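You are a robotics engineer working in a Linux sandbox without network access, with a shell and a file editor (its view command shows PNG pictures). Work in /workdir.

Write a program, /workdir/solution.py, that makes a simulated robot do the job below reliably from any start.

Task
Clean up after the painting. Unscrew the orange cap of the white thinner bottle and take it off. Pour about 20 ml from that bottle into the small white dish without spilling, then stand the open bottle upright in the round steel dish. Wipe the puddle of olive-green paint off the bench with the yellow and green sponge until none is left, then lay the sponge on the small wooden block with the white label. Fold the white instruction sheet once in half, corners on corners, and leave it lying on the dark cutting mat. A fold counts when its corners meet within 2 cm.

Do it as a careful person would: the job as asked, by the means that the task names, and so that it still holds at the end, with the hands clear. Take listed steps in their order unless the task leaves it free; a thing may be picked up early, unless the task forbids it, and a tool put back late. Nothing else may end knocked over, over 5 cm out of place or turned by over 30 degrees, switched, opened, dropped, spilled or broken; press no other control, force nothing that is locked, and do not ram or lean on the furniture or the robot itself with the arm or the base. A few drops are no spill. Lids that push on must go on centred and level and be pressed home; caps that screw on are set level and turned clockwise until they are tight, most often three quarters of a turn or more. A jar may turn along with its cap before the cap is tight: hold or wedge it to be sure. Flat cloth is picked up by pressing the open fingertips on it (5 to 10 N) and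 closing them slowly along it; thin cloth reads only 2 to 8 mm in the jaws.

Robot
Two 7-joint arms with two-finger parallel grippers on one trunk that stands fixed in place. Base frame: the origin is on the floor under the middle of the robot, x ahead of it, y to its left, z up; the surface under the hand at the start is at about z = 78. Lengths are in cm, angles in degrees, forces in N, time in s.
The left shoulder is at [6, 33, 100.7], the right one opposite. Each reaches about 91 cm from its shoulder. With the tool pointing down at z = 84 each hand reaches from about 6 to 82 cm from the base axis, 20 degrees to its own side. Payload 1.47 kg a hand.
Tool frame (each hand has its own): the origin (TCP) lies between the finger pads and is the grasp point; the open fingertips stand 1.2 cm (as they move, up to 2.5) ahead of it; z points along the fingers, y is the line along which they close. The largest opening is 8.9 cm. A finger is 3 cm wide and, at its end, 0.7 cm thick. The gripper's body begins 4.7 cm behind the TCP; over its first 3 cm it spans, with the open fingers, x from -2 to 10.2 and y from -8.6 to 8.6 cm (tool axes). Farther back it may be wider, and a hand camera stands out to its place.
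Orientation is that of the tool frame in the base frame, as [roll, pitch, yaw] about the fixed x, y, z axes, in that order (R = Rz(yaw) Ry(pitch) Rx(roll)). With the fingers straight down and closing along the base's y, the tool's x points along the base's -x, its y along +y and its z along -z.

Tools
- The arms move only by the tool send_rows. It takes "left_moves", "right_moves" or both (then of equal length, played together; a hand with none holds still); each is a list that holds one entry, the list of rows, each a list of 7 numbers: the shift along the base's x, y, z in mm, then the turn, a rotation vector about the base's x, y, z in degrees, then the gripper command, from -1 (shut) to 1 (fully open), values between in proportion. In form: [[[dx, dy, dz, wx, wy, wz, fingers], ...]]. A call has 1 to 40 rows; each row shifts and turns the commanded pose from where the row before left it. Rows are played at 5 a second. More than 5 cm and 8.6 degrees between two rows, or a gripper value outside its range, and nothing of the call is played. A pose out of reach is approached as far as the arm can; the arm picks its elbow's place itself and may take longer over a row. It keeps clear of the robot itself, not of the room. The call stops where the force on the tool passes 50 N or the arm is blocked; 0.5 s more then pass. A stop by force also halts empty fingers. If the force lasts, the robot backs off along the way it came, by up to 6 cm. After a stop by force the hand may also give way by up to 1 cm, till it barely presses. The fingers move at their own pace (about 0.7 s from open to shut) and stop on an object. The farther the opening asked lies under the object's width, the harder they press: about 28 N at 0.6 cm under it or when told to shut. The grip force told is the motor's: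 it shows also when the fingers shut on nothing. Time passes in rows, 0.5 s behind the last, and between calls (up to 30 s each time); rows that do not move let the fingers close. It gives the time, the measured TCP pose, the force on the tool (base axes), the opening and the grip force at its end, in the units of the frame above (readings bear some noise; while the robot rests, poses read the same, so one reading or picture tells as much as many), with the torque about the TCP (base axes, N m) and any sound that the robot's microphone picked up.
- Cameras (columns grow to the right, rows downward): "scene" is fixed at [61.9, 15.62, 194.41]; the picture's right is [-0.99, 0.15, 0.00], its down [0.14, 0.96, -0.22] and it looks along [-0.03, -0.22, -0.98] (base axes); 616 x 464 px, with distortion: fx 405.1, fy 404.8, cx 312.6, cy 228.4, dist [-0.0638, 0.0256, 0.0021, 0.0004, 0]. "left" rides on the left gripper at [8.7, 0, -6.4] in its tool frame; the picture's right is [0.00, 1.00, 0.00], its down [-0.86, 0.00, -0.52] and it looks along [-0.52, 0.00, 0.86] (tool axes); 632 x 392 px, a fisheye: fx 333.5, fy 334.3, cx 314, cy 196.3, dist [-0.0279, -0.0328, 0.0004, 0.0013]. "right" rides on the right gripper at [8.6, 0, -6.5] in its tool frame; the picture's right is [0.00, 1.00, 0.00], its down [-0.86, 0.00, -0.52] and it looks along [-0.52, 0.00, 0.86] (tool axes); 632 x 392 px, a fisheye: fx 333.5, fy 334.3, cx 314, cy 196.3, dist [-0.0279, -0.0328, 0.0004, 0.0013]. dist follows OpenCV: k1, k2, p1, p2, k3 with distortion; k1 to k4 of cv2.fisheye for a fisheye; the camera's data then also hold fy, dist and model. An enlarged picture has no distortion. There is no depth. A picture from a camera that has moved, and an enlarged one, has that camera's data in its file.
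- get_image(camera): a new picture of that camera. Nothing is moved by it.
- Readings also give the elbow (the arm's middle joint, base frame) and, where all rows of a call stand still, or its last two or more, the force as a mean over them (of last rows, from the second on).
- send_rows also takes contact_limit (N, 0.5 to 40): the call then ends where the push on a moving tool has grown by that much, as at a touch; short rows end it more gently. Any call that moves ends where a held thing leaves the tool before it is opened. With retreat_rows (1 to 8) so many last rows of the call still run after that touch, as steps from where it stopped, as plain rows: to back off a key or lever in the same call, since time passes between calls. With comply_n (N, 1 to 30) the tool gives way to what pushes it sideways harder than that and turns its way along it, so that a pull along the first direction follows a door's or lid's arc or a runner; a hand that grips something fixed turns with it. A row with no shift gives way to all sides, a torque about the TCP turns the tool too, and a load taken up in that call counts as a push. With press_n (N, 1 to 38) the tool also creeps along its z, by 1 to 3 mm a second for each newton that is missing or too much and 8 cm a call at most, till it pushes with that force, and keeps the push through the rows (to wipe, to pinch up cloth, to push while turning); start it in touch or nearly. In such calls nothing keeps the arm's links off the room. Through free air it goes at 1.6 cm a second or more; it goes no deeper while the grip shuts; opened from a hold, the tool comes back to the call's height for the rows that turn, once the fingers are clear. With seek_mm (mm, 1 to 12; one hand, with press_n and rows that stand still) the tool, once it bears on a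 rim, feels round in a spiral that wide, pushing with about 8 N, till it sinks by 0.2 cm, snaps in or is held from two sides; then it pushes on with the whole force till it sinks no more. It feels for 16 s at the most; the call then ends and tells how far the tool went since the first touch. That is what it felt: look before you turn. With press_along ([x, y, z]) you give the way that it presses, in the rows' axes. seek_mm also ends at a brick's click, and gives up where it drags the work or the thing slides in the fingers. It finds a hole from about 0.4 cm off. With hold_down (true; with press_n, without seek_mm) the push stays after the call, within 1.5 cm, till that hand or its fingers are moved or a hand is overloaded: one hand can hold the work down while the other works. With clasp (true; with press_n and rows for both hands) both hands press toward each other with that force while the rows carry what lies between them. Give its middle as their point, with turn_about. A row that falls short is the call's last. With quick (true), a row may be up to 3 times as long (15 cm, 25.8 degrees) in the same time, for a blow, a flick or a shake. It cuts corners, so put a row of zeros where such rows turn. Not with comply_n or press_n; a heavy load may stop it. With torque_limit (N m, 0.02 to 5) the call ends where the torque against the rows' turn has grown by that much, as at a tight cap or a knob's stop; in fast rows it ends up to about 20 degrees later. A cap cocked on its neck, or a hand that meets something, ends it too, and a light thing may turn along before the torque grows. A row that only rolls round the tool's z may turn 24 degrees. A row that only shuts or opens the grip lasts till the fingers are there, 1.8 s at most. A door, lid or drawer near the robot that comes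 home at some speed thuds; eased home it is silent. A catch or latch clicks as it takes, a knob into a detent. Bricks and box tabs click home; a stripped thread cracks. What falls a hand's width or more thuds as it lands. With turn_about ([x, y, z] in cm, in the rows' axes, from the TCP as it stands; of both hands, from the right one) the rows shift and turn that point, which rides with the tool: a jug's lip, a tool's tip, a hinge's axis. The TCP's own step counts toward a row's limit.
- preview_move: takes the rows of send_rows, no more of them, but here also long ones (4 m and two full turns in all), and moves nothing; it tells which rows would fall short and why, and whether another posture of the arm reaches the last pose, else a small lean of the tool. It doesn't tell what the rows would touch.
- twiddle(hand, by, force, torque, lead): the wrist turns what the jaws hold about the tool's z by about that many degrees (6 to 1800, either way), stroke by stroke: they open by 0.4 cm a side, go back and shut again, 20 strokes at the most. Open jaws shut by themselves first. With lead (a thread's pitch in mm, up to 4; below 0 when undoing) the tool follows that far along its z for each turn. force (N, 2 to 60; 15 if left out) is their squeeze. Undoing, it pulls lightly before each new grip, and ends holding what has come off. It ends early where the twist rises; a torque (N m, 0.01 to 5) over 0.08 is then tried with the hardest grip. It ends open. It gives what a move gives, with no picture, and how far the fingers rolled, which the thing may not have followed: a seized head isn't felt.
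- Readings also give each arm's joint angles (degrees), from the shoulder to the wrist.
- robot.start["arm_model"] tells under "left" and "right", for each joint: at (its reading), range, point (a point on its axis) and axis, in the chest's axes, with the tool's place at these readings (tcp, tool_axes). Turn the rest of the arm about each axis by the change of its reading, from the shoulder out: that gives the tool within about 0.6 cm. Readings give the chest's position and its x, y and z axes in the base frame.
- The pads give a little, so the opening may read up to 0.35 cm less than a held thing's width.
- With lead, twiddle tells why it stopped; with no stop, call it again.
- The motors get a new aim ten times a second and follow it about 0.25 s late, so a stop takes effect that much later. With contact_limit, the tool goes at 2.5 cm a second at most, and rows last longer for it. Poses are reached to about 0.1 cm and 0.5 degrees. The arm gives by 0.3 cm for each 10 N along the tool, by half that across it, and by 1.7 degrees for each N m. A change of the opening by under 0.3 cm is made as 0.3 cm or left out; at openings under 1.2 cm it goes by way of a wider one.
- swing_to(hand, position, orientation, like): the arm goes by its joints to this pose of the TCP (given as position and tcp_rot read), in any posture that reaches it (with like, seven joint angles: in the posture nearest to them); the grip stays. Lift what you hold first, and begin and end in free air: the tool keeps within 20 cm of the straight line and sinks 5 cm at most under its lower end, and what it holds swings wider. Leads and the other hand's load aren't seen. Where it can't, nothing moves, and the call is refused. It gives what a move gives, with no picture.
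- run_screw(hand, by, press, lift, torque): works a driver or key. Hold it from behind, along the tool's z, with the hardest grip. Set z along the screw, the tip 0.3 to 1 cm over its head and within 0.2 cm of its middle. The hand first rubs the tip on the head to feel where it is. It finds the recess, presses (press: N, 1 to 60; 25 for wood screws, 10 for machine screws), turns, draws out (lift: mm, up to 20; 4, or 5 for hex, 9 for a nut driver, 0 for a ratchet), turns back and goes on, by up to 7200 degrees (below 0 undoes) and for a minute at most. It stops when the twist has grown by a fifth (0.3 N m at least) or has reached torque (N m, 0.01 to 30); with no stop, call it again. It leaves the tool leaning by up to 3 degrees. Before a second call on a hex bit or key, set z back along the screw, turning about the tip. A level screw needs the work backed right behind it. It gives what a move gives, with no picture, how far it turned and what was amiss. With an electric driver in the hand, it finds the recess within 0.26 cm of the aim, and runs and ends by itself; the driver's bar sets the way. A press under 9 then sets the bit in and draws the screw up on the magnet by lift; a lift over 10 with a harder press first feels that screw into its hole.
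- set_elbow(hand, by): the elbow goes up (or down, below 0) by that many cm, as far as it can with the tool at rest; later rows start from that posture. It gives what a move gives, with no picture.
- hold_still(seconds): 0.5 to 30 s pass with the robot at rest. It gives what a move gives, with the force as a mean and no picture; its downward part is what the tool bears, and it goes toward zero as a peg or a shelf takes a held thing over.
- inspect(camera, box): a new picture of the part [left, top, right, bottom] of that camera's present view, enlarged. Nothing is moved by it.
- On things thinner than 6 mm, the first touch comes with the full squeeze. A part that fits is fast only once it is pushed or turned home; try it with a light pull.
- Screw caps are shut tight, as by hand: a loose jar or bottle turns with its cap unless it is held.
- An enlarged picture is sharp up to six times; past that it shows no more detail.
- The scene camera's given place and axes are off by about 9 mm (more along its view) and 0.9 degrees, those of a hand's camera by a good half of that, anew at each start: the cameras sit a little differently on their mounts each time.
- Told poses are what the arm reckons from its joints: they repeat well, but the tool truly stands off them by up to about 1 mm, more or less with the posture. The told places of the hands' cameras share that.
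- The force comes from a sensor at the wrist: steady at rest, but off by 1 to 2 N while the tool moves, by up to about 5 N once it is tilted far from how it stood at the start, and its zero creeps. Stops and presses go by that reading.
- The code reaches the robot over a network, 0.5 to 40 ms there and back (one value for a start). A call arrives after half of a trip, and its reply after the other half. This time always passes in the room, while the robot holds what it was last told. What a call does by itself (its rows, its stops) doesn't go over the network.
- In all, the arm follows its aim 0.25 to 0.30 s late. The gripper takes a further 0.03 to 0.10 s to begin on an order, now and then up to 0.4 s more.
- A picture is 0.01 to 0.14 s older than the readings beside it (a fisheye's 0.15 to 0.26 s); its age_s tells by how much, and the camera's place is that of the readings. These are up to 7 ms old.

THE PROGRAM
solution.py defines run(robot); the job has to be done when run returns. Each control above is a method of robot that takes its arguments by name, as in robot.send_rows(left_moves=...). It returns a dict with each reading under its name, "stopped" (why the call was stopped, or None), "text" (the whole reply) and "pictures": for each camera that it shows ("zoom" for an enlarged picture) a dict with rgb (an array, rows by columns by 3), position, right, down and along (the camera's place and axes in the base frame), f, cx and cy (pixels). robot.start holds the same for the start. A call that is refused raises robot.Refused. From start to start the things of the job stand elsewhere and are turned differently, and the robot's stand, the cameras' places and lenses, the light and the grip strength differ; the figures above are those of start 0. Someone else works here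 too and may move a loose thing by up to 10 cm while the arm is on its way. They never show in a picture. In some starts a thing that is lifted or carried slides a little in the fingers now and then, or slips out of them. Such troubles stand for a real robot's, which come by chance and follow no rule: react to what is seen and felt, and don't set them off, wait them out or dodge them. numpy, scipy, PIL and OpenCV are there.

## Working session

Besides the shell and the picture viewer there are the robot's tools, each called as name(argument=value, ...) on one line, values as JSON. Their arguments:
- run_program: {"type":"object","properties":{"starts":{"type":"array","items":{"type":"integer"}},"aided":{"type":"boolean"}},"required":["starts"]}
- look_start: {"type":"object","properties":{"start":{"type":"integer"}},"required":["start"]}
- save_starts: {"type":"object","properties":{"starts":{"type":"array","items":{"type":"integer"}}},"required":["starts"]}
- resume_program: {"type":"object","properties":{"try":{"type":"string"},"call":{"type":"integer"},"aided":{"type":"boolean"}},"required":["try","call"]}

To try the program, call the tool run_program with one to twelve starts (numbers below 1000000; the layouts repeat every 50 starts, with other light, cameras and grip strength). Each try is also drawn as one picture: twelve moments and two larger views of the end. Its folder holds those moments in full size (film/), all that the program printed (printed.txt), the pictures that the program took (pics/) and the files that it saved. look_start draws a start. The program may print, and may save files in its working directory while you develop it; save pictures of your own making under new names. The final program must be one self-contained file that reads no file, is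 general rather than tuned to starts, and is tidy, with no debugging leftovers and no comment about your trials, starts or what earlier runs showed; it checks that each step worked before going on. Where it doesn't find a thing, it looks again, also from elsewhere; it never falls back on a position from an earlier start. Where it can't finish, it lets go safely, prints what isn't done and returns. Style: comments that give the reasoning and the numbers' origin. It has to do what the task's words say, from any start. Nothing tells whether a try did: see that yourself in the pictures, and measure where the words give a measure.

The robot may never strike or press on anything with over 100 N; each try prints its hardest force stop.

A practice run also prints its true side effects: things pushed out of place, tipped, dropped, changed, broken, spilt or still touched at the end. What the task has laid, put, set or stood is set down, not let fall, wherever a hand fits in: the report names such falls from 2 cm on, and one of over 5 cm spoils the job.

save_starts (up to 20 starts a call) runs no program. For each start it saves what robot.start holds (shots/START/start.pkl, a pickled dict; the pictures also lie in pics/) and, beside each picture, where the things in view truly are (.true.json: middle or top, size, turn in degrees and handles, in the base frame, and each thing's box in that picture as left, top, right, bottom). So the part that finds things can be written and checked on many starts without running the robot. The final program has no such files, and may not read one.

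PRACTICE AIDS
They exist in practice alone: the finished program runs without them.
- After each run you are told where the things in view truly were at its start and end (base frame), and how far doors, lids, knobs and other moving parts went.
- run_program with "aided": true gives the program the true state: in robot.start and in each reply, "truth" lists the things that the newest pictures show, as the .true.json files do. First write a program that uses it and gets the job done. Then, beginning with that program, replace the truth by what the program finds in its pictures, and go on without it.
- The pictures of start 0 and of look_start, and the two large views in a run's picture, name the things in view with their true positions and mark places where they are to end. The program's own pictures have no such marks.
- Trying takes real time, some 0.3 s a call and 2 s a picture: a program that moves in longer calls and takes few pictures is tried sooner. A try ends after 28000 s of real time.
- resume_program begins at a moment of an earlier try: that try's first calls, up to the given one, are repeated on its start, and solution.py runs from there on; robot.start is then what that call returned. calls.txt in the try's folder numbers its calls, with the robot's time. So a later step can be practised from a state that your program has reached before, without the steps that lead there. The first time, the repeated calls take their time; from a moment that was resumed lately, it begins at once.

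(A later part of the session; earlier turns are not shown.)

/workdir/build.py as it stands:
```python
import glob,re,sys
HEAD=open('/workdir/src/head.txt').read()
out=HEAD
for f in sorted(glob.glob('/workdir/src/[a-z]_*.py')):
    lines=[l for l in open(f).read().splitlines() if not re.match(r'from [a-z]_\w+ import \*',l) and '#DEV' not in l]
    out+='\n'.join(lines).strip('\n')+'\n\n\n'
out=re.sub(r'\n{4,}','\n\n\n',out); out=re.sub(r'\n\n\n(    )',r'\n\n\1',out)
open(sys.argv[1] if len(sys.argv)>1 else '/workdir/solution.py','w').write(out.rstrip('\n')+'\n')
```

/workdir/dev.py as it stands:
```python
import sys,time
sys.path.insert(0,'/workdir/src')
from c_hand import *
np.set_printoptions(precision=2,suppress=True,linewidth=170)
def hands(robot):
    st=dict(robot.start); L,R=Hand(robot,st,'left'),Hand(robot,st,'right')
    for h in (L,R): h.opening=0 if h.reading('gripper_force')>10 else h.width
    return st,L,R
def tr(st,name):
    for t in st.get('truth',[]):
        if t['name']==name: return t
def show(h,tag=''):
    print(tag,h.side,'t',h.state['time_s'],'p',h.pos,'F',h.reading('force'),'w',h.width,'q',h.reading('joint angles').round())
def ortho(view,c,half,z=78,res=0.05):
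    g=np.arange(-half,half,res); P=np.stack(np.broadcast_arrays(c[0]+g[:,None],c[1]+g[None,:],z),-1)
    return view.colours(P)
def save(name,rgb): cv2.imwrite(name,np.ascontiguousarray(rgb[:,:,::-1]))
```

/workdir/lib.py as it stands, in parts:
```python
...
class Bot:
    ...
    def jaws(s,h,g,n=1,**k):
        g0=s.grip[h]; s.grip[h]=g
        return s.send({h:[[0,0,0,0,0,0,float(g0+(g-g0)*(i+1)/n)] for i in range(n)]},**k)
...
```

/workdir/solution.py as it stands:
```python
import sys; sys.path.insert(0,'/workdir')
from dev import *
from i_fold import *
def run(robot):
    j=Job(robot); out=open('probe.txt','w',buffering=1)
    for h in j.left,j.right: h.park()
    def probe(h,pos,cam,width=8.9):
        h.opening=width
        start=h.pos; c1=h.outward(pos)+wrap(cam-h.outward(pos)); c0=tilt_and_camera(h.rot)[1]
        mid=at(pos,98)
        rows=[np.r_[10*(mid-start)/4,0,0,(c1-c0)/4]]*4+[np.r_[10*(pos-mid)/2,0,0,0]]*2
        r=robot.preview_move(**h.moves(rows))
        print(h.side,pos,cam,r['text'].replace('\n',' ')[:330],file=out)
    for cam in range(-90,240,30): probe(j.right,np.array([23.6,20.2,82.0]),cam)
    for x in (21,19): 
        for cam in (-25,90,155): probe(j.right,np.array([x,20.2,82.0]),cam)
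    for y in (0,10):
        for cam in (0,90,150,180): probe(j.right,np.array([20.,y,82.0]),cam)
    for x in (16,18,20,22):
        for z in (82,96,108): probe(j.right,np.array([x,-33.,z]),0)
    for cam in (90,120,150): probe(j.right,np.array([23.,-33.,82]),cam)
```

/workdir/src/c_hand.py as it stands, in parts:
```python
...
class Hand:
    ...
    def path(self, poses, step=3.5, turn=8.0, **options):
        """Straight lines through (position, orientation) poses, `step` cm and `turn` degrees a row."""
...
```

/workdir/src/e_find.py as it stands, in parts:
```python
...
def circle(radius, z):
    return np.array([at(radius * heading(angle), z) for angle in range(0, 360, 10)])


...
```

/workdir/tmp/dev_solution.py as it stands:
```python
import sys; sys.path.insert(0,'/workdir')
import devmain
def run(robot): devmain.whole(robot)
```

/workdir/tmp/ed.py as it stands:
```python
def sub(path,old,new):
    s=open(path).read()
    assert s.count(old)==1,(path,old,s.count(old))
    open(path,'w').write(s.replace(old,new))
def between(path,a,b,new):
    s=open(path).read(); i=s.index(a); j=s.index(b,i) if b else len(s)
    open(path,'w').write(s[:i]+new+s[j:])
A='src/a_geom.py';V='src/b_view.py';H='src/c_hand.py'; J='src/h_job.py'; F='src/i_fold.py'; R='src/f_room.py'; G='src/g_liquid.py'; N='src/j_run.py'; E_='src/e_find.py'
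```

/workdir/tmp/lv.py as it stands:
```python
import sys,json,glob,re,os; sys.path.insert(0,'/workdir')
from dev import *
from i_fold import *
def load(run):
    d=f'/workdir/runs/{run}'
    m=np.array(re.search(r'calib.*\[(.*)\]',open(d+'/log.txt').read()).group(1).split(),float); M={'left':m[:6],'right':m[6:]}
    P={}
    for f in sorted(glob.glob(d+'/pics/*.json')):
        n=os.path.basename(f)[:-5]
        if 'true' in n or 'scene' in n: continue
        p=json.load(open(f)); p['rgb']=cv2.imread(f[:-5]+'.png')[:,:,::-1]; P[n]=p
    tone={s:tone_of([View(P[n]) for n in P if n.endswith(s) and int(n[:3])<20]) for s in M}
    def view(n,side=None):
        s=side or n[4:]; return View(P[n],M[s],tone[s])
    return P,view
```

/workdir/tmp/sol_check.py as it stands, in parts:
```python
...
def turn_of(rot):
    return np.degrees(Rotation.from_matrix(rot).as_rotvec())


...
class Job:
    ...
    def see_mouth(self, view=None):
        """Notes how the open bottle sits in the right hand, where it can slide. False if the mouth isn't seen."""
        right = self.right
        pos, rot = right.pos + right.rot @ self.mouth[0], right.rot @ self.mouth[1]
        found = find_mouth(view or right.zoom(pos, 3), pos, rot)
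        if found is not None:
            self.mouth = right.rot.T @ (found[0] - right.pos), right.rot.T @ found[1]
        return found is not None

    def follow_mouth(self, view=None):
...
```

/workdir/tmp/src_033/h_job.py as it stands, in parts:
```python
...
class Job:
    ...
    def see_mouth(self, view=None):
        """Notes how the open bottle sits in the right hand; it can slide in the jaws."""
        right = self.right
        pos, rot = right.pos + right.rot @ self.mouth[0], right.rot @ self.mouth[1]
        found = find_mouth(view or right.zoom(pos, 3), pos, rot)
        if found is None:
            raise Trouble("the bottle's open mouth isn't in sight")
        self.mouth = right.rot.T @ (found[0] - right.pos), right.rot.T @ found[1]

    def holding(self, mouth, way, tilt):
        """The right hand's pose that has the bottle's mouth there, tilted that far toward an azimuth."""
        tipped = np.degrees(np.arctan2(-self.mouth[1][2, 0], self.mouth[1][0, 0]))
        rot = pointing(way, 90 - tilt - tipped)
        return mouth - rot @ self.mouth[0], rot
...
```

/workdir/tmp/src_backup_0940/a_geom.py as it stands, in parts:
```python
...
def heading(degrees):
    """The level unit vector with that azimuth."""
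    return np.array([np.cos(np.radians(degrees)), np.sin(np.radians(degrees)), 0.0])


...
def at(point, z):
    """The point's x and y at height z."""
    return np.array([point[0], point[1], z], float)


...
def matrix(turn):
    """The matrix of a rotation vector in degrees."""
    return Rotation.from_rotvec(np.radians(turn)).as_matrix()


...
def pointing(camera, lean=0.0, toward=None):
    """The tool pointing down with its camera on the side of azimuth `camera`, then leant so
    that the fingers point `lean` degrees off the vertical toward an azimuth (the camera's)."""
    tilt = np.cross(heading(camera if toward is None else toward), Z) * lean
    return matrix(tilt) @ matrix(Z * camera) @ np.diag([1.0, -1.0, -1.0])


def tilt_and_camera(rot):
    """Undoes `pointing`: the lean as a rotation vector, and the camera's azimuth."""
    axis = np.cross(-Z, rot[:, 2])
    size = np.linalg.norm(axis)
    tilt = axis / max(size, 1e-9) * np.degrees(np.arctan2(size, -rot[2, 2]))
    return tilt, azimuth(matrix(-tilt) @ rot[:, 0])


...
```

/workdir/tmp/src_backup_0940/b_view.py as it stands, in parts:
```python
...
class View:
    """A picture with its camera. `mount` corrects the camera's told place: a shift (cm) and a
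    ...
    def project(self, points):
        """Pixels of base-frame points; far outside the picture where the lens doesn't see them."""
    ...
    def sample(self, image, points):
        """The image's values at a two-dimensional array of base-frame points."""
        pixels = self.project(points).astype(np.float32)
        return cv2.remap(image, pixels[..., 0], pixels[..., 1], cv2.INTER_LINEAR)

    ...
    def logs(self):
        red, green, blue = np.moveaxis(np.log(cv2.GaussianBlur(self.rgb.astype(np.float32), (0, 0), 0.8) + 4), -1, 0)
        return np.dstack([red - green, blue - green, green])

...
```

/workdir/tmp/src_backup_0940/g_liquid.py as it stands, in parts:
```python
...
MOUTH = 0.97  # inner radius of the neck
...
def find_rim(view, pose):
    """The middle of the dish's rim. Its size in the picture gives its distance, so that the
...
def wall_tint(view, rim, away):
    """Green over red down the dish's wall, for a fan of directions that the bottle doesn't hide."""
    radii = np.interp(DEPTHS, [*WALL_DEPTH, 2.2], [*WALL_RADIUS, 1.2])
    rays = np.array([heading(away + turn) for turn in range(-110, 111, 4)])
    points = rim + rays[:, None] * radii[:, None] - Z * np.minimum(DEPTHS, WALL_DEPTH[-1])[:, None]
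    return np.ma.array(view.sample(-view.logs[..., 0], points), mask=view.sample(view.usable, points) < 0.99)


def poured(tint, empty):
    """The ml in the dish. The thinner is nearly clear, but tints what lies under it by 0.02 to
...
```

```bash
cd /workdir && cat > tmp/tpour.py <<'E'
import sys; sys.path[:0]=['/workdir','/workdir/tmp','/workdir/src']
from lv import *
import pickle
run=sys.argv[1]
L=[e for e in pickle.load(open(f'/workdir/runs/{run}/log.pkl','rb')) if not isinstance(e[0],str)]
T=pickle.load(open(f'/workdir/runs/{run}/trace.pkl','rb')); Q={e[2]:e for e in T}
ims=[]; empty=None
for tilt,way,pic,mount,tone,dish,mouth,pos,rot,t in L:
    v=View(pic,mount,tone); ax=rot@mouth[1][:,0]
    rim=find_rim(v,dish); w=wall_tint(v,rim,way)
    if empty is None: empty=w
    print(t,tilt,'real',round(np.degrees(np.arccos(ax[2])),2),'tool',round(np.degrees(np.arccos(rot[2,0])),2),'mouth',mouth[0],round(np.degrees(np.arctan2(-mouth[1][2,0],mouth[1][0,0])),1),'ml',round(poured(w,empty),1),Q[t][5].round(),Q[t][8])
    ims.append(cv2.resize(v.rgb,(300,300)))
idx=[int(x) for x in sys.argv[2:]] or np.linspace(0,len(ims)-1,12).astype(int)
ims=[ims[i] for i in idx]; ims+=[ims[0]*0]*(-len(ims)%4)
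save('/workdir/tmp/m.png',np.vstack([np.hstack(ims[i:i+4]) for i in range(0,len(ims),4)]))
E
python tmp/tpour.py 043_start4018 0 12 13 14 15 16 20 28 34 37 38 39
```

```text
121.4 66.0 real 66.0 tool 66.7 mouth [6.11 0.03 0.36] 0.7 ml 0.0 [  40.  -13.   -3.  153.   35.   42. -110.] [ 0.1  0.4 -0.6]
123.0 66.0 real 66.23 tool 66.7 mouth [6.19 0.1  0.23] 0.5 ml 0.0 [  40.  -12.   -3.  153.   35.   42. -109.] [ 0.2  0.2 -1. ]
124.8 69.0 real 68.88 tool 69.3 mouth [6.2  0.07 0.21] 0.4 ml 0.0 [  40.  -12.   -1.  153.   32.   40. -106.] [ 0.1  0.  -1.1]
126.7 72.0 real 72.03 tool 72.5 mouth [6.19 0.05 0.23] 0.5 ml 0.0 [  39.  -12.    0.  153.   28.   39. -102.] [ 0.2 -0.1 -0.8]
128.5 75.0 real 74.92 tool 75.2 mouth [6.18 0.05 0.2 ] 0.3 ml 0.0 [ 39. -12.   2. 153.  24.  39. -98.] [ 0.4 -0.1 -0.3]
130.3 78.0 real 77.93 tool 78.4 mouth [6.22 0.11 0.24] 0.5 ml 0.0 [ 38. -12.   4. 153.  20.  37. -93.] [-0.1  0.2 -1. ]
132.0 79.0 real 78.9 tool 79.4 mouth [6.2  0.06 0.21] 0.5 ml 0.0 [ 38. -12.   5. 153.  19.  38. -91.] [-0.1  0.3 -1. ]
133.6 80.0 real 80.12 tool 80.4 mouth [6.2  0.07 0.16] 0.3 ml 0.0 [ 38. -11.   5. 153.  17.  37. -89.] [ 0.5  0.2 -1. ]
135.2 81.0 real 80.9 tool 81.5 mouth [6.17 0.02 0.21] 0.6 ml 0.0 [ 38. -12.   6. 153.  16.  37. -88.] [ 0.3  0.  -0.8]
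136.8 82.0 real 82.24 tool 83.0 mouth [6.17 0.03 0.27] 0.8 ml 0.0 [ 37. -12.   7. 152.  13.  39. -86.] [ 0.3  0.  -0.9]
138.4 83.0 real 83.0 tool 84.0 mouth [6.17 0.05 0.27] 1.0 ml 0.0 [ 37. -12.   8. 152.  12.  38. -84.] [ 0.2  0.4 -1.1]
141.2 84.0 real 83.78 tool 71.0 mouth [5.39 0.03 1.47] -12.8 ml 0.0 [  40.  -12.    0.  153.   30.   39. -103.] [ 0.3  0.4 -1.1]
144.2 85.0 real 85.32 tool 85.7 mouth [6.21 0.06 0.23] 0.4 ml 0.0 [ 37. -12.   9. 151.   9.  39. -81.] [ 0.6  0.2 -0.8]
145.8 86.0 real 85.8 tool 86.2 mouth [6.15 0.07 0.18] 0.4 ml 0.0 [ 37. -12.   9. 151.   9.  40. -81.] [ 0.2  0.1 -1.1]
147.4 87.0 real 87.06 tool 87.5 mouth [6.2  0.07 0.19] 0.4 ml 0.0 [ 37. -12.  10. 151.   7.  40. -78.] [ 0.2  0.7 -1.1]
150.0 88.0 real 88.02 tool 76.0 mouth [5.42 0.06 1.36] -12.0 ml 5.2 [ 39. -12.   3. 153.  23.  39. -95.] [ 0.3  0.3 -0.9]
152.7 88.5 real 88.39 tool 89.0 mouth [6.18 0.03 0.23] 0.6 ml 6.9 [ 36. -12.  11. 150.   5.  41. -76.] [ 0.2  0.4 -0.9]
155.4 89.0 real 88.92 tool 78.7 mouth [ 5.58 -0.    1.1 ] -10.2 ml 14.2 [ 39. -12.   5. 152.  19.  39. -91.] [ 0.3  0.1 -1.1]
157.2 89.5 real 89.73 tool 76.0 mouth [ 5.09 -0.03  2.02] -13.7 ml 13.9 [ 39. -13.   3. 152.  22.  40. -94.] [ 0.4  0.3 -0.7]
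158.7 90.0 real 89.97 tool 76.1 mouth [ 4.8  -0.01  2.57] -13.9 ml 13.9 [ 39. -14.   4. 152.  22.  41. -93.] [ 0.1  0.4 -0.8]
160.3 90.5 real 90.68 tool 76.5 mouth [ 4.42 -0.08  3.48] -14.2 ml 13.9 [ 39. -15.   4. 150.  21.  44. -92.] [ 0.6  0.5 -0.1]
161.9 91.0 real 91.01 tool 76.5 mouth [ 4.5  -0.07  3.2 ] -14.5 ml 13.9 [ 39. -15.   4. 151.  21.  43. -92.] [ 0.4  0.  -0.4]
163.5 91.5 real 91.03 tool 77.0 mouth [4.87 0.02 2.4 ] -14.0 ml 13.9 [ 39. -14.   4. 152.  21.  41. -92.] [ 0.5  0.8 -0.5]
165.0 92.0 real 92.29 tool 78.2 mouth [ 4.52 -0.05  3.17] -14.1 ml 13.9 [ 38. -15.   5. 151.  19.  43. -89.] [ 0.4  0.5 -1.1]
166.6 92.5 real 92.46 tool 79.2 mouth [ 4.59 -0.03  3.02] -13.3 ml 13.9 [ 38. -15.   6. 150.  18.  43. -88.] [ 0.5  0.4 -0.9]
168.2 93.0 real 92.96 tool 79.8 mouth [ 4.9  -0.03  2.42] -13.2 ml 13.9 [ 38. -14.   6. 151.  17.  42. -88.] [ 0.4  0.4 -0.6]
169.7 93.5 real 93.69 tool 80.3 mouth [4.9  0.01 2.45] -13.4 ml 13.9 [ 38. -14.   6. 151.  16.  42. -87.] [ 0.5  0.4 -0.6]
171.3 94.0 real 94.0 tool 80.8 mouth [ 4.9  -0.03  2.42] -13.2 ml 13.9 [ 38. -14.   7. 150.  16.  42. -86.] [ 0.3  0.6 -0.7]
172.8 94.5 real 94.31 tool 80.8 mouth [4.91 0.01 2.46] -13.5 ml 13.6 [ 38. -14.   7. 150.  16.  42. -86.] [ 0.1  0.6 -0.6]
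174.3 95.0 real 95.19 tool 81.3 mouth [4.94 0.02 2.32] -13.9 ml 14.2 [ 38. -14.   7. 151.  15.  41. -86.] [ 0.1  0.6 -0.7]
176.0 95.5 real 95.4 tool 81.8 mouth [ 4.93 -0.03  2.38] -13.6 ml 14.2 [ 38. -14.   7. 150.  14.  42. -85.] [ 0.2  0.4 -0.9]
177.7 96.0 real 95.89 tool 82.4 mouth [4.91 0.   2.5 ] -13.5 ml 14.2 [ 38. -14.   8. 150.  14.  43. -84.] [ 0.6  0.3 -0.6]
179.2 96.5 real 96.38 tool 82.9 mouth [ 4.91 -0.01  2.46] -13.5 ml 14.2 [ 38. -14.   8. 150.  13.  43. -83.] [ 0.5  0.1 -0.7]
180.8 97.0 real 97.14 tool 83.9 mouth [ 5.27 -0.02  1.67] -13.2 ml 14.2 [ 38. -13.   9. 150.  12.  42. -82.] [ 0.3  0.4 -0.5]
182.4 97.5 real 97.66 tool 84.4 mouth [ 4.98 -0.    2.25] -13.3 ml 14.2 [ 37. -14.   9. 150.  11.  43. -81.] [ 0.6 -0.1 -0.6]
184.1 98.0 real 97.89 tool 84.4 mouth [5.23 0.02 1.77] -13.5 ml 14.2 [ 37. -13.   9. 150.  11.  42. -81.] [ 0.3  0.4 -0.4]
185.6 98.5 real 98.37 tool 85.7 mouth [5.21 0.02 1.77] -12.7 ml 13.9 [ 37. -13.  10. 150.   9.  43. -79.] [ 0.2  0.6 -0.6]
187.2 99.0 real 98.98 tool 86.2 mouth [5.22 0.03 1.8 ] -12.8 ml 13.9 [ 37. -14.  10. 150.   9.  42. -79.] [ 0.3  0.3 -0.6]
188.8 99.5 real 99.75 tool 87.3 mouth [5.2  0.01 1.89] -12.5 ml 13.9 [ 37. -13.  11. 149.   8.  44. -77.] [ 0.3  0.3 -0.5]
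190.4 100.0 real 99.68 tool 87.2 mouth [5.24 0.02 1.74] -12.5 ml 14.4 [ 37. -14.  11. 150.   8.  43. -77.] [ 0.7  0.4 -0.3]
192.1 100.5 real 100.85 tool 89.2 mouth [ 5.22 -0.02  1.82] -11.6 ml 17.8 [ 37. -13.  12. 148.   5.  44. -75.] [ 0.3  0.5 -0.7]
194.5 91.5 real 91.52 tool 79.9 mouth [5.48 0.05 1.26] -11.6 ml 17.0 [ 38. -13.   6. 152.  18.  39. -89.] [ 0.4  0.2 -0.4]
```

View /workdir/tmp/m.png

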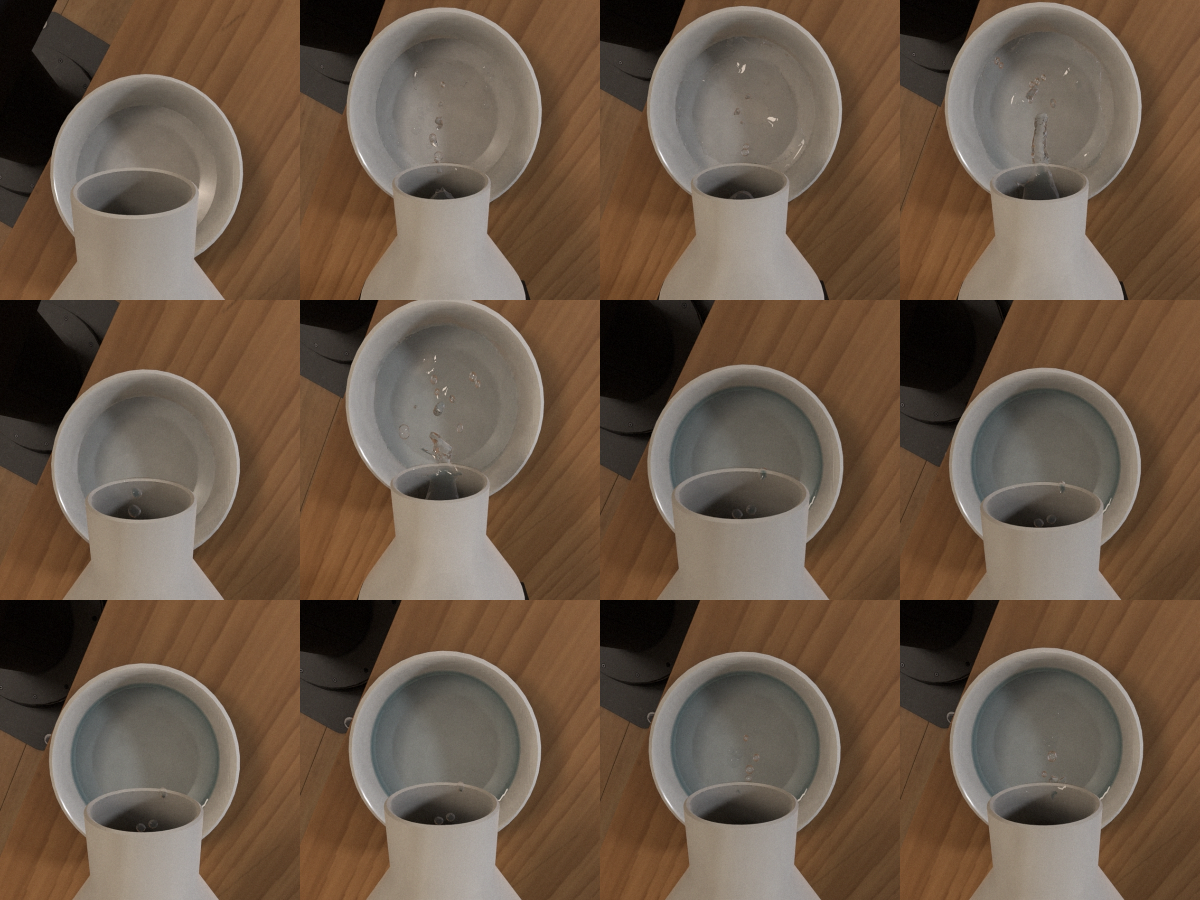

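```bash
cd /workdir && python - <<'E'
import glob,re,numpy as np,pickle
for f in sorted(glob.glob('runs/0*_start*/log.pkl')):
    if int(f[5:8])<35: continue
    L=[e for e in pickle.load(open(f,'rb')) if not isinstance(e[0],str) and len(e)==10]
    if not L: continue
    M=np.array([np.r_[e[6][0],np.degrees(np.arctan2(-e[6][1][2,0],e[6][1][0,0]))] for e in L]); med=np.median(M[:8],0)
    sc=[float(x) for x in re.findall(r'mouth \[.*\] ([\d.]+)\n',open(f[:-3]+'txt').read()) if float(x)<1]
    print(f[5:-8],len(L),med.round(2),'maxdev',np.abs(M-med).max(0).round(2),'scores',min(sc),np.median(sc),max(sc))
E
grep "mouth \[" runs/043_start4018/log.txt | head -24
```

```text
035_start101 19 [ 6.2   0.15 -0.01 -0.5 ] maxdev [0.04 0.05 0.12 0.48] scores 0.33 0.35 0.59
035_start1011 22 [ 6.09  0.07 -0.17  0.37] maxdev [0.09 0.06 0.17 0.54] scores 0.51 0.65 0.69
035_start109 23 [ 6.3   0.03  0.03 -0.46] maxdev [0.13 0.06 0.14 0.46] scores 0.51 0.63 0.65
035_start154 19 [ 5.61  0.02 -0.    6.11] maxdev [0.27 0.03 0.27 4.56] scores 0.53 0.67 0.69
035_start166 21 [ 6.12  0.08  0.21 -0.18] maxdev [0.04 0.06 0.16 0.69] scores 0.32 0.33 0.58
035_start219 22 [6.42 0.02 0.3  0.12] maxdev [0.03 0.05 0.18 0.55] scores 0.33 0.35 0.6
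035_start226 24 [6.08 0.04 0.36 0.37] maxdev [0.07 0.06 0.09 0.52] scores 0.49 0.58 0.59
035_start283 21 [ 5.65  0.1  -0.09  4.03] maxdev [0.45 0.07 0.58 4.14] scores 0.47 0.615 0.64
037_start2000 24 [ 6.11  0.07 -0.03  0.47] maxdev [0.08 0.06 0.11 0.5 ] scores 0.47 0.6 0.65
037_start2007 20 [5.85 0.18 0.01 2.97] maxdev [0.34 0.07 0.35 3.76] scores 0.43 0.44 0.58
037_start2027 24 [ 6.2  -0.02 -0.11  0.8 ] maxdev [0.11 0.05 0.32 0.7 ] scores 0.5 0.64 0.67
037_start3005 21 [ 5.71  0.1   0.39 -1.95] maxdev [0.03 0.05 0.1  0.51] scores 0.41 0.43 0.59
037_start3017 23 [ 5.77  0.04 -0.2   2.84] maxdev [0.26 0.06 0.15 2.99] scores 0.48 0.54 0.59
037_start3021 21 [ 6.08  0.04  1.06 -0.71] maxdev [0.14 0.06 0.21 0.87] scores 0.34 0.38 0.6
037_start5029 34 [ 7.1   0.04 -1.82  5.18] maxdev [ 0.66  0.08  0.82 60.81] scores 0.08 0.245 0.39
037_start6006 23 [5.3  0.07 0.12 0.29] maxdev [0.09 0.04 0.17 0.95] scores 0.53 0.665 0.69
040_start2020 22 [ 6.01  0.02  0.06 -0.37] maxdev [0.06 0.1  0.09 0.33] scores 0.31 0.32 0.59
040_start2025 48 [6.18 0.1  0.2  0.3 ] maxdev [ 1.68  0.33  2.96 16.28] scores 0.29 0.35 0.49
040_start2028 21 [ 6.27  0.03  0.11 -0.18] maxdev [0.05 0.08 0.15 0.6 ] scores 0.43 0.45 0.57
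040_start3031 24 [ 6.04  0.13  0.06 -0.53] maxdev [0.11 0.06 0.09 0.53] scores 0.38 0.39 0.59
040_start3032 20 [ 6.3   0.07  0.02 -0.79] maxdev [0.1  0.05 0.2  0.74] scores 0.46 0.57 0.64
040_start4014 26 [ 6.07  0.08  0.7  -0.18] maxdev [0.1  0.09 0.17 0.54] scores 0.33 0.34 0.58
040_start4018 23 [ 6.28  0.05  0.28 -0.85] maxdev [ 1.15  0.07  2.16 12.3 ] scores 0.27 0.35 0.6
040_start5003 21 [ 5.44  0.01 -0.82  9.7 ] maxdev [ 0.78  0.05  0.89 10.8 ] scores 0.48 0.51 0.58
040_start5010 20 [ 6.04  0.03 -0.12  0.06] maxdev [0.15 0.04 0.14 0.56] scores 0.36 0.37 0.57
043_start2020 21 [ 6.15  0.07  0.1  -0.48] maxdev [0.05 0.05 0.14 0.43] scores 0.29 0.3 0.47
043_start2025 19 [ 6.01  0.04  0.23 -0.62] maxdev [ 0.95  0.17  1.34 12.63] scores 0.29 0.36 0.58
043_start35 21 [6.21 0.13 0.15 0.37] maxdev [0.05 0.06 0.08 0.32] scores 0.36 0.39 0.57
043_start37 20 [ 6.11  0.05 -0.11  0.68] maxdev [0.05 0.07 0.3  0.47] scores 0.3 0.32 0.59
043_start38 20 [ 6.24  0.06  0.08 -0.92] maxdev [0.1  0.07 0.1  0.47] scores 0.43 0.46 0.59
043_start39 20 [6.22 0.1  0.19 0.71] maxdev [0.04 0.04 0.11 0.92] scores 0.39 0.41 0.59
043_start4015 18 [ 6.19  0.05 -0.02 -0.69] maxdev [0.03 0.05 0.11 0.3 ] scores 0.37 0.41 0.58
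043_start4018 42 [6.19 0.06 0.22 0.47] maxdev [ 1.78  0.15  3.26 14.97] scores 0.29 0.35 0.61
043_start5003 21 [ 6.12 -0.   -0.24  2.15] maxdev [0.22 0.05 0.28 3.17] scores 0.45 0.47 0.56
043_start6034 23 [ 5.25  0.   -0.1   3.26] maxdev [0.21 0.04 0.31 3.77] scores 0.54 0.57 0.6
  mouth [0.01 0.03 0.36 0.7 ] 0.51
  mouth [ 0.08  0.07 -0.13 -0.24] 0.41
  mouth [ 0.   -0.03 -0.02 -0.05] 0.41
  mouth [-0.01 -0.02  0.02  0.05] 0.4
  mouth [-0.   -0.   -0.03 -0.18] 0.38
  mouth [0.04 0.06 0.04 0.19] 0.37
  mouth [-0.03 -0.05 -0.03  0.03] 0.37
  mouth [ 0.    0.01 -0.05 -0.22] 0.36
  mouth [-0.03 -0.05  0.04  0.32] 0.36
  mouth [-0.01  0.02  0.06  0.15] 0.36
  mouth [-0.    0.02  0.01  0.24] 0.36
  mouth [ -0.8   -0.02   1.19 -13.78] 0.31
  mouth [ 0.53  0.03 -1.39 13.16] 0.39
  mouth [-0.06  0.01 -0.05  0.03] 0.36
  mouth [ 0.04 -0.01  0.01  0.03] 0.36
  mouth [ -0.78  -0.01   1.17 -12.46] 0.33
  mouth [ 0.5  -0.03 -1.27 12.63] 0.37
  mouth [ -0.61  -0.03   0.86 -10.83] 0.32
  mouth [-0.31 -0.03  1.   -3.51] 0.29
  mouth [-0.15  0.02  0.6  -0.14] 0.29
  mouth [-0.16 -0.08  0.97 -0.31] 0.3
  mouth [ 0.    0.01 -0.3  -0.32] 0.31
  mouth [ 0.16  0.09 -0.87  0.48] 0.31
  mouth [-0.15 -0.07  0.83 -0.06] 0.31
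```

```bash
cd /workdir && cat > tmp/mouthdata.py <<'E'
import sys; sys.path[:0]=['/workdir','/workdir/tmp','/workdir/src']
from lv import *
import pickle
def entries(run): return [e for e in pickle.load(open(f'/workdir/runs/{run}/log.pkl','rb')) if not isinstance(e[0],str) and len(e)==10]
def drawn(e,mouth=None,size=400,extra=()):
    tilt,way,pic,mount,tone,dish,m,pos,rot,t=e; m=mouth or m
    v=View(pic,mount,tone); P=pos+rot@m[0]; R=rot@m[1]; c=v.project(P); ring=circle(1,0)[:,[2,0,1]]
    h=np.linalg.norm(v.project(P+R[:,1]*2.6)-c); k=size/(2*h); A=np.array([[k,0,size/2-k*c[0]],[0,k,size*0.3-k*c[1]]])
    im=cv2.warpAffine(v.rgb,A,(size,size)); im=np.clip(im*(235/np.percentile(im,98)),0,255).astype(np.uint8)
    for r,d in ((0.97,0),)+tuple(extra):
        for p in v.project(P-d*R[:,0]+r*ring@R.T): cv2.circle(im,tuple(np.round(A@np.r_[p,1]).astype(int)),1,(255,0,0),-1)
    return im
if __name__=='__main__':
    ims=[]
    for run,i in (('043_start4018',10),('043_start4018',11),('043_start2020',15),('040_start2020',18),('035_start1011',18),('040_start5003',15),('043_start37',12),('037_start3021',16)):
        ims.append(drawn(entries(run)[i],extra=((1.06,0),(1.06,1.5),(2.2,3.0))))
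    save('/workdir/tmp/m.png',np.vstack([np.hstack(ims[:4]),np.hstack(ims[4:])]))
E
python tmp/mouthdata.py
```

```text
(no output)
```

View /workdir/tmp/m.png

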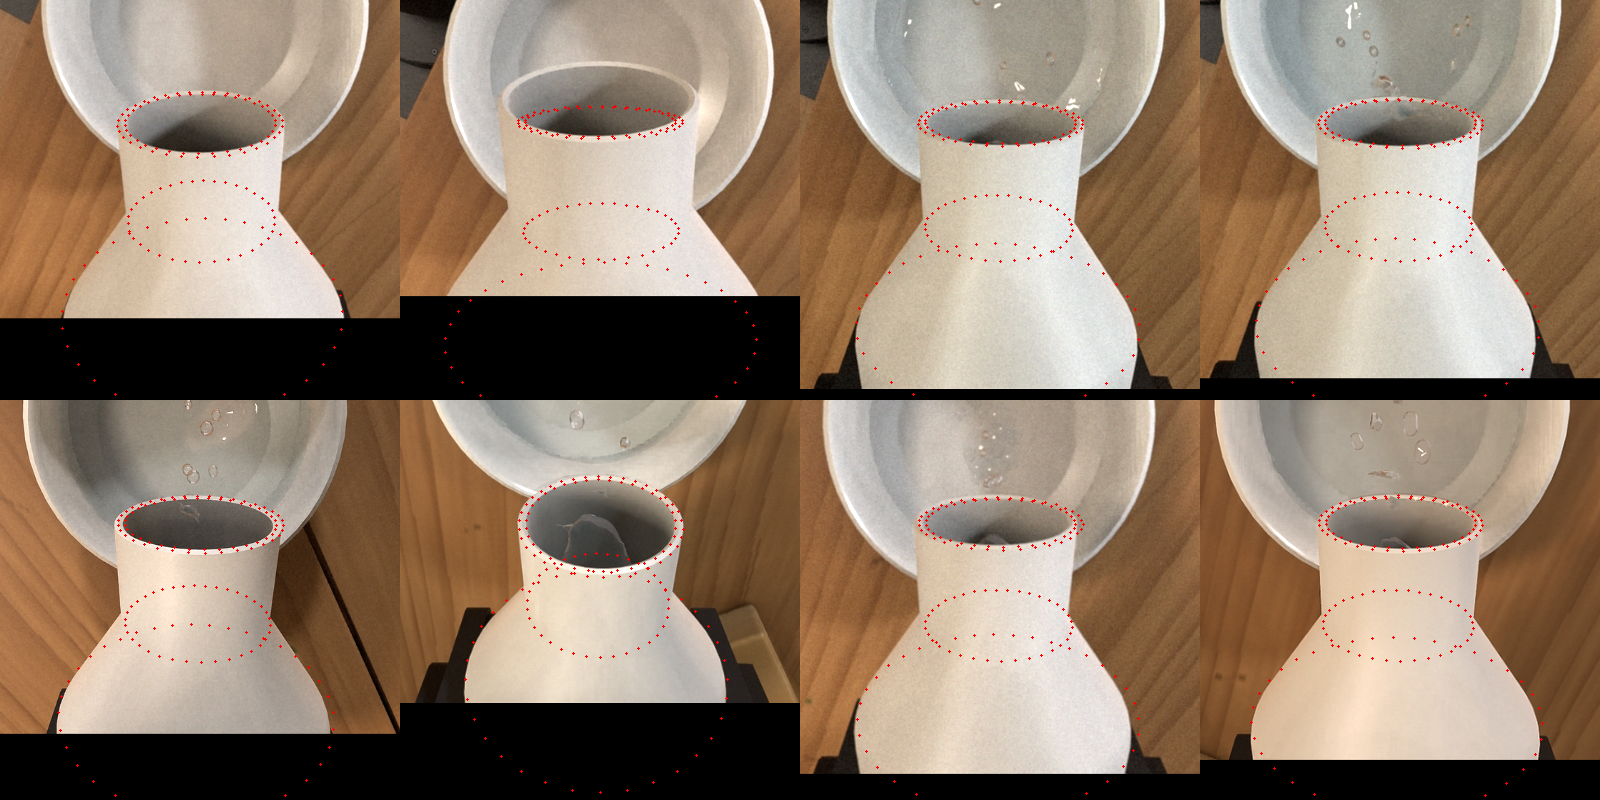

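```bash
cd /workdir && nproc && cat > tmp/tmouth.py <<'E'
import sys; sys.path[:0]=['/workdir','/workdir/tmp','/workdir/src']
from mouthdata import *
import io,contextlib
from multiprocessing import Pool
cv2.setNumThreads(1)
def fit(view,pos,rot,clip,wside,NECK,keep):
    light = cv2.GaussianBlur(view.logs[..., 2], (0, 0), 1.0)
    ring = circle(1, 0)[:, [2, 0, 1]]
    flanks = np.array([[-depth, side, 0] for depth in np.arange(0.3, 1.4, 0.15) for side in (-1, 1)])
    def placed(change): return pos + rot @ change[:3], rot @ matrix(Y * change[3])
    def contrast(middles, axes, gaps=(0.02, 0.045)):
        def b(points): return view.sample(light, np.atleast_2d(middles)[:, None] + points @ axes.T)
        return np.mean([np.clip(b(ring*(MOUTH + gap)) - b(ring*(MOUTH - 2 * gap)), -0.2, clip).mean(1)
             + wside*np.clip(np.abs(b(flanks*[1,NECK-1.5*gap,1])-b(flanks*[1,NECK+1.5*gap,1])),0,clip).mean(1) for gap in gaps], 0)
    def refine(start):
        return minimize(lambda change: -contrast(*placed(change))[0], start, method="Nelder-Mead", options={
            "initial_simplex": np.vstack([start, start + np.diag([0.1, 0.05, 0.05, 2])]), "xatol": 0.01, "fatol": 1})
    shifts = np.mgrid[-1.6:1.61:0.16, -0.2:0.21:0.1, -1.2:1.21:0.06].reshape(3, -1).T
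    tips = np.arange(-15, 16, 5)
    scores = np.array([contrast(pos + shifts @ rot.T, rot @ matrix(Y * tip), [0.05]) for tip in tips])
    fits=[refine(np.r_[shifts[np.argmax(s)],t]) for s,t in zip(scores,tips)]
    coarse=np.argmax(scores.max(1))
    return [(np.r_[f.x,-f.fun]) for f in fits+[refine(np.zeros(4))]],coarse
VAR=[(0.7,0,1.07),(0.7,0.7,1.07),(0.3,0.7,1.07),(0.3,0.7,1.09),(0.3,1.5,1.08),(0.15,0.7,1.08)]
def job(a):
    run,i,truth=a; e=entries(run)[i]; tilt,way,pic,mount,tone,dish,m,pos,rot,t=e
    v=View(pic,mount,tone); m=truth or m
    return run,i,[fit(v,pos+rot@m[0],rot@m[1],*var,0) for var in VAR]
if __name__=='__main__':
    jobs=[]
    for run in ['043_start4018','040_start2025','040_start4018','043_start2025']:
        L=entries(run); jobs+=[(run,i,L[4][6]) for i in range(5,len(L),1 if len(L)<30 else 2)]
    for f in sorted(glob.glob('/workdir/runs/0*_start*/log.pkl')):
        run=f.split('/')[-2]
        if int(run[:3])>=35 and run not in('037_start5029','043_start4018','040_start2025','040_start4018','043_start2025'):
            n=len(entries(run)); jobs+=[(run,i,None) for i in range(1,n,6)]
    print(len(jobs))
    with Pool(6) as p: R=p.map(job,jobs)
    pickle.dump(R,open('/workdir/tmp/mouthfits.pkl','wb'))
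E
time python tmp/tmouth.py && python - <<'E'
import pickle,numpy as np
np.set_printoptions(precision=2,suppress=True,linewidth=200)
R=pickle.load(open('/workdir/tmp/mouthfits.pkl','rb'))
for k in range(6):
    marg=[];dev=[];wrongc=0;sc=[]
    for run,i,V in R:
        F,c=V[k]; F=np.array(F); good=(np.abs(F[:,3])<3)&(np.linalg.norm(F[:,:3],axis=1)<0.5); far=(np.abs(F[:,3])>6)|(np.linalg.norm(F[:,:3],axis=1)>0.8)
        g=F[good,4].max() if good.any() else 0; b=F[far,4].max() if far.any() else 0
        marg.append(b/max(g,1e-3)); dev.append(F[np.argmax(F[:,4]),:4]); wrongc+=far[c]; sc.append(g)
    print(k,'wrong by coarse',wrongc,'false/true ratio top',np.sort(marg)[::-1][:6],'median',np.median(marg).round(2),'dev mean',np.mean(dev,0),'sd',np.std(dev,0),'score',np.percentile(sc,[0,10,50,100]))
E
```

```text
2
191
Still running in the background as job /tmp/bash_jobs.1000/1416905dc218 (pid 10165).
```

```bash
cat /tmp/bash_jobs.1000/1416905dc218/stdout /tmp/bash_jobs.1000/1416905dc218/stderr
```

```text
2
191
0 wrong by coarse 18 false/true ratio top [1.   0.98 0.98 0.96 0.95 0.95] median 0.73 dev mean [-0.01 -0.    0.01  0.02] sd [0.06 0.04 0.1  0.92] score [0.3  0.34 0.38 0.68]
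1 wrong by coarse 0 false/true ratio top [0.96 0.93 0.91 0.9  0.9  0.89] median 0.63 dev mean [ 0.03 -0.01 -0.09 -0.39] sd [0.03 0.04 0.06 0.3 ] score [0.46 0.58 0.71 1.13]
2 wrong by coarse 0 false/true ratio top [0.88 0.87 0.87 0.87 0.87 0.86] median 0.7 dev mean [ 0.02 -0.01 -0.07 -0.01] sd [0.04 0.04 0.08 0.49] score [0.36 0.39 0.42 0.51]
3 wrong by coarse 0 false/true ratio top [0.96 0.9  0.89 0.88 0.88 0.88] median 0.74 dev mean [-0.   -0.01 -0.01  0.31] sd [0.04 0.04 0.09 0.48] score [0.36 0.39 0.42 0.51]
4 wrong by coarse 0 false/true ratio top [0.94 0.93 0.92 0.91 0.91 0.91] median 0.81 dev mean [ 0.01 -0.01 -0.04  0.1 ] sd [0.04 0.04 0.08 0.48] score [0.47 0.54 0.63 0.75]
5 wrong by coarse 0 false/true ratio top [0.95 0.91 0.87 0.87 0.87 0.86] median 0.78 dev mean [ 0.01 -0.01 -0.03  0.04] sd [0.05 0.04 0.1  0.67] score [0.21 0.23 0.25 0.26]

real	10m14.157s
user	19m52.714s
sys	0m5.316s
```

```bash
cd /workdir && python - <<'E'
import sys; sys.path.insert(0,'/workdir/tmp')
from ed import *
between(G,"MOUTH = 0.97","# The dish's inside",'''MOUTH, NECK = 0.97, 1.075  # the neck's inner and outer radius


def find_mouth(view, pos, rot):
    """Fits the open mouth, dark inside its white ring. `pos` is where it is expected, and the x
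    of `rot` the bottle's axis; it may have slid and tipped in the plane of x and z, as between
    jaws. Returns its middle and axes, or None if it isn't there."""
    light = cv2.GaussianBlur(view.logs[..., 2], (0, 0), 1.0)
    ring = circle(1, 0)[:, [2, 0, 1]]
    flanks = np.array([[-depth, side, 0] for depth in np.arange(0.3, 1.4, 0.15) for side in (-1, 1)])

    def placed(change):
        return pos + rot @ change[:3], rot @ matrix(Y * change[3])

    def steps(middles, axes, gap):
        """The steps in light at the mouth's edge and at the neck's flanks. A shadow inside
        the neck can pass for the edge, but the flanks don't go with it."""
        def brightness(points):
            return view.sample(light, np.atleast_2d(middles)[:, None] + points @ axes.T)
        edge = brightness(ring * (MOUTH + gap)) - brightness(ring * (MOUTH - 2 * gap))
        sides = brightness(flanks * [1, NECK - 1.5 * gap, 1]) - brightness(flanks * [1, NECK + 1.5 * gap, 1])
        return np.array([np.clip(edge, -0.2, 0.3).mean(1), 0.7 * np.clip(np.abs(sides), 0, 0.3).mean(1)])

    def refine(start):
        return minimize(lambda change: -sum(steps(*placed(change), gap).sum() for gap in (0.02, 0.045)), start,
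                        method="Nelder-Mead", options={"xatol": 0.01, "fatol": 1, "initial_simplex": np.vstack(
                            [start, start + np.diag([0.1, 0.05, 0.05, 2])])})

    shifts = np.mgrid[-1.6:1.61:0.16, -0.2:0.21:0.1, -1.2:1.21:0.06].reshape(3, -1).T
    tips = np.arange(-15, 16, 5)
    scores = np.array([steps(pos + shifts @ rot.T, rot @ matrix(Y * tip), 0.05).sum(0) for tip in tips])
    tip, shift = np.unravel_index(np.argmax(scores), scores.shape)
    near, far = refine(np.zeros(4)), refine(np.r_[shifts[shift], tips[tip]])
    found = placed(far.x if -far.fun > -1.05 * near.fun else near.x)  # it mostly stays put, so a slide has to fit better
    print('  mouth', near.x, round(-near.fun, 2), far.x, round(-far.fun, 2), steps(*found, 0.045)[:, 0].round(2))  #DEV
    return found if steps(*found, 0.045)[0, 0] > 0.15 else None


''')
E
cat > tmp/tmouth2.py <<'E'
import sys; sys.path[:0]=['/workdir','/workdir/tmp','/workdir/src']
from mouthdata import *
# replay of tracking in the worst runs and a sliding one
for run in ['043_start4018','040_start5003','035_start154','043_start2020']:
    L=entries(run); m=(np.array([6.1,0,0]),np.eye(3)); out=[]
    import io,contextlib
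    buf=io.StringIO()
    for e in L:
        tilt,way,pic,mount,tone,dish,_,pos,rot,t=e
        with contextlib.redirect_stdout(buf): f=find_mouth(View(pic,mount,tone),pos+rot@m[0],rot@m[1])
        if f is None: out.append(None); continue
        m=rot.T@(f[0]-pos),rot.T@f[1]; out.append(round(float(np.degrees(np.arctan2(-m[1][2,0],m[1][0,0]))),1))
    print(run,out, 'edge min',min(float(l.split('[')[-1].split()[0]) for l in buf.getvalue().splitlines()))
# the check on the standing bottle, and the same picture aimed beside it
for run in ['043_start35','043_start37','043_start38','043_start39','043_start5003','043_start4018']:
    P,view=load(run); T=pickle.load(open(f'/workdir/runs/{run}/trace.pkl','rb'))
    calls=[e for e in T if e[0] in('get_image','inspect')]; names=[n for n in P if int(n[:3])>0]
    n,e=next((n,e) for n,e in zip(names,calls) if e[0]=='inspect' and e[1]=='left')
    v=view(n,'left'); cam=tilt_and_camera(e[4])[1]; mouth=at(e[3],91.0)
    print(run); find_mouth(v,mouth,pointing(cam,90))
    for off in (3.2*heading(cam),3.2*heading(cam+90),-3.2*heading(cam+90)): find_mouth(v,mouth+off,pointing(cam,90))
E
python tmp/tmouth2.py
```

```text
043_start4018 [-0.4, 0.5, 0.6, 0.7, 0.6, 0.8, 0.8, 0.9, 0.8, 0.8, 0.7, 0.5, 0.5, 0.8, 0.2, 0.8, 0.7, 0.8, 0.7, 0.7, 0.1, 0.7, 0.5, 0.7, 0.6, 0.8, 1.0, 0.7, 0.7, 0.7, 0.8, 0.8, 0.5, 0.8, 0.4, 0.9, 0.5, 0.9, 1.0, 1.0, 0.4, 0.8] edge min 0.24
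040_start5003 [9.8, 9.7, 9.2, 8.9, 10.1, 10.0, 10.0, 9.2, 10.0, 10.1, 10.2, 9.8, 9.1, 9.1, 10.1, 9.8, 9.7, 9.9, 8.3, 9.2, 9.8] edge min 0.3
035_start154 [3.9, 5.0, 3.8, 5.1, 6.3, 5.7, 5.7, 5.3, 6.1, 5.3, 5.4, 5.5, 5.0, 4.8, 6.2, 4.9, 6.0, 4.6, 4.7] edge min 0.3
043_start2020 [-0.2, -0.2, -0.2, -0.5, -0.4, -0.5, -0.2, -0.3, -0.3, -0.3, -0.3, -0.2, -0.2, -0.1, -0.3, 0.1, 0.1, 0.1, -0.1, -0.1, -0.1] edge min 0.22
043_start35
  mouth [-0.38  0.07 -0.6  -3.51] 0.95 [ -1.24   0.01  -1.13 -10.71] 0.89 [0.3  0.19]
  mouth [-0.02  0.07 -0.   -0.42] 0.12 [ -1.17  -0.22  -0.37 -19.58] 0.41 [0.02 0.21]
  mouth [ 0.02 -0.01 -0.01  1.39] 0.0 [ -1.21   0.26   1.25 -19.27] 0.36 [0.06 0.14]
  mouth [ 0.02 -0.02  0.03  0.42] 0.08 [-1.64 -0.15 -0.9  -9.86] 0.26 [0.04 0.12]
043_start37
  mouth [-0.05 -0.04 -0.37 -0.9 ] 0.87 [ -1.47  -0.11  -1.21 -17.5 ] 0.93 [0.28 0.21]
  mouth [-0.05 -0.02  0.06  1.56] 0.03 [  1.51  -0.     0.35 -15.65] 0.38 [-0.01  0.21]
  mouth [ 0.06 -0.06  0.02  1.57] 0.07 [-1.13  0.11  0.14 16.45] 0.25 [0.04 0.1 ]
  mouth [-0.02  0.03 -0.01  1.46] 0.3 [  0.52  -0.21   1.2  -12.94] 0.39 [0.06 0.16]
043_start38
  mouth [-0.5   0.06 -0.69 -1.23] 0.93 [-0.64  0.06 -0.73 -6.57] 0.94 [0.3  0.18]
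  mouth [ 0.17 -0.05  0.    2.5 ] 0.09 [  1.11  -0.22   0.47 -15.5 ] 0.36 [-0.02  0.21]
  mouth [-0.01 -0.   -0.07  2.42] 0.03 [-1.61  0.21  1.16 -9.53] 0.4 [0.05 0.16]
  mouth [ 0.02 -0.01  0.09 -1.27] 0.03 [-1.72 -0.18  0.79  2.83] 0.22 [0.01 0.1 ]
043_start39
  mouth [  0.32   0.06   0.04 -42.69] 0.62 [ -1.27   0.1   -1.19 -11.04] 0.92 [0.28 0.21]
  mouth [  0.1    0.03   0.05 -12.44] 0.03 [  1.2   -0.05   0.14 -15.12] 0.31 [-0.01  0.18]
  mouth [-0.02 -0.02  0.02  4.7 ] 0.06 [ -1.76   0.27   1.04 -14.17] 0.3 [0.06 0.1 ]
  mouth [ 0.18 -0.09  0.19 -1.47] 0.1 [ -1.61  -0.17  -0.87 -13.93] 0.23 [0.01 0.13]
043_start5003
  mouth [-0.33  0.09 -0.53 -0.48] 0.92 [-0.28  0.09 -0.5   0.35] 0.92 [0.3  0.18]
  mouth [ 0.03 -0.01  0.01 -1.47] 0.33 [  1.44   0.19   0.84 -15.17] 0.39 [-0.01  0.21]
  mouth [-0.07  0.04  0.03  1.36] 0.01 [-1.07  0.22 -0.01 14.96] 0.2 [0.05 0.07]
  mouth [ 0.06 -0.16  0.03  4.76] 0.18 [-1.69 -0.16  1.12 18.39] 0.41 [0.12 0.12]
043_start4018
  mouth [ 0.05 -0.08  0.03 -0.09] 0.37 [ -1.5   -0.17  -0.2  -15.95] 0.92 [0.28 0.21]
  mouth [-0.    0.01  0.01 -0.27] 0.06 [  1.69  -0.24  -1.19 -15.48] 0.34 [0.12 0.1 ]
  mouth [ 0.05 -0.01 -0.04  3.49] 0.06 [-1.61 -0.    1.04 11.64] 0.21 [0.01 0.1 ]
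  mouth [ 0.03  0.06 -0.02  0.9 ] 0.04 [-1.81 -0.12  1.23 17.05] 0.36 [-0.    0.18]
```

```bash
cd /workdir && python - <<'E'
import sys; sys.path.insert(0,'/workdir/tmp')
from ed import *
sub(G,"[0, 0] > 0.15 else None","[0, 0] > 0.17 else None")
sub(J,'''        if found is not None:
            self.mouth = right.rot.T @ (found[0] - right.pos), right.rot.T @ found[1]
        return found is not None
''','''        if found is None:
            return False
        shift, turn = found[0] - pos, turn_of(found[1] @ rot.T)
        # The fit scatters by half a degree, which is a whole step in pouring, so small changes are damped.
        share = 1.0 if np.linalg.norm(shift) > 0.3 or np.linalg.norm(turn) > 2 else 0.3
        self.mouth = right.rot.T @ (pos + share * shift - right.pos), right.rot.T @ matrix(share * turn) @ rot
        return True
''')
E
python build.py tmp/sol_check.py && python -c "
import sys; sys.path.insert(0,'tmp'); import sol_check" && cp tmp/dev_solution.py solution.py
```

```text
(no output)
```

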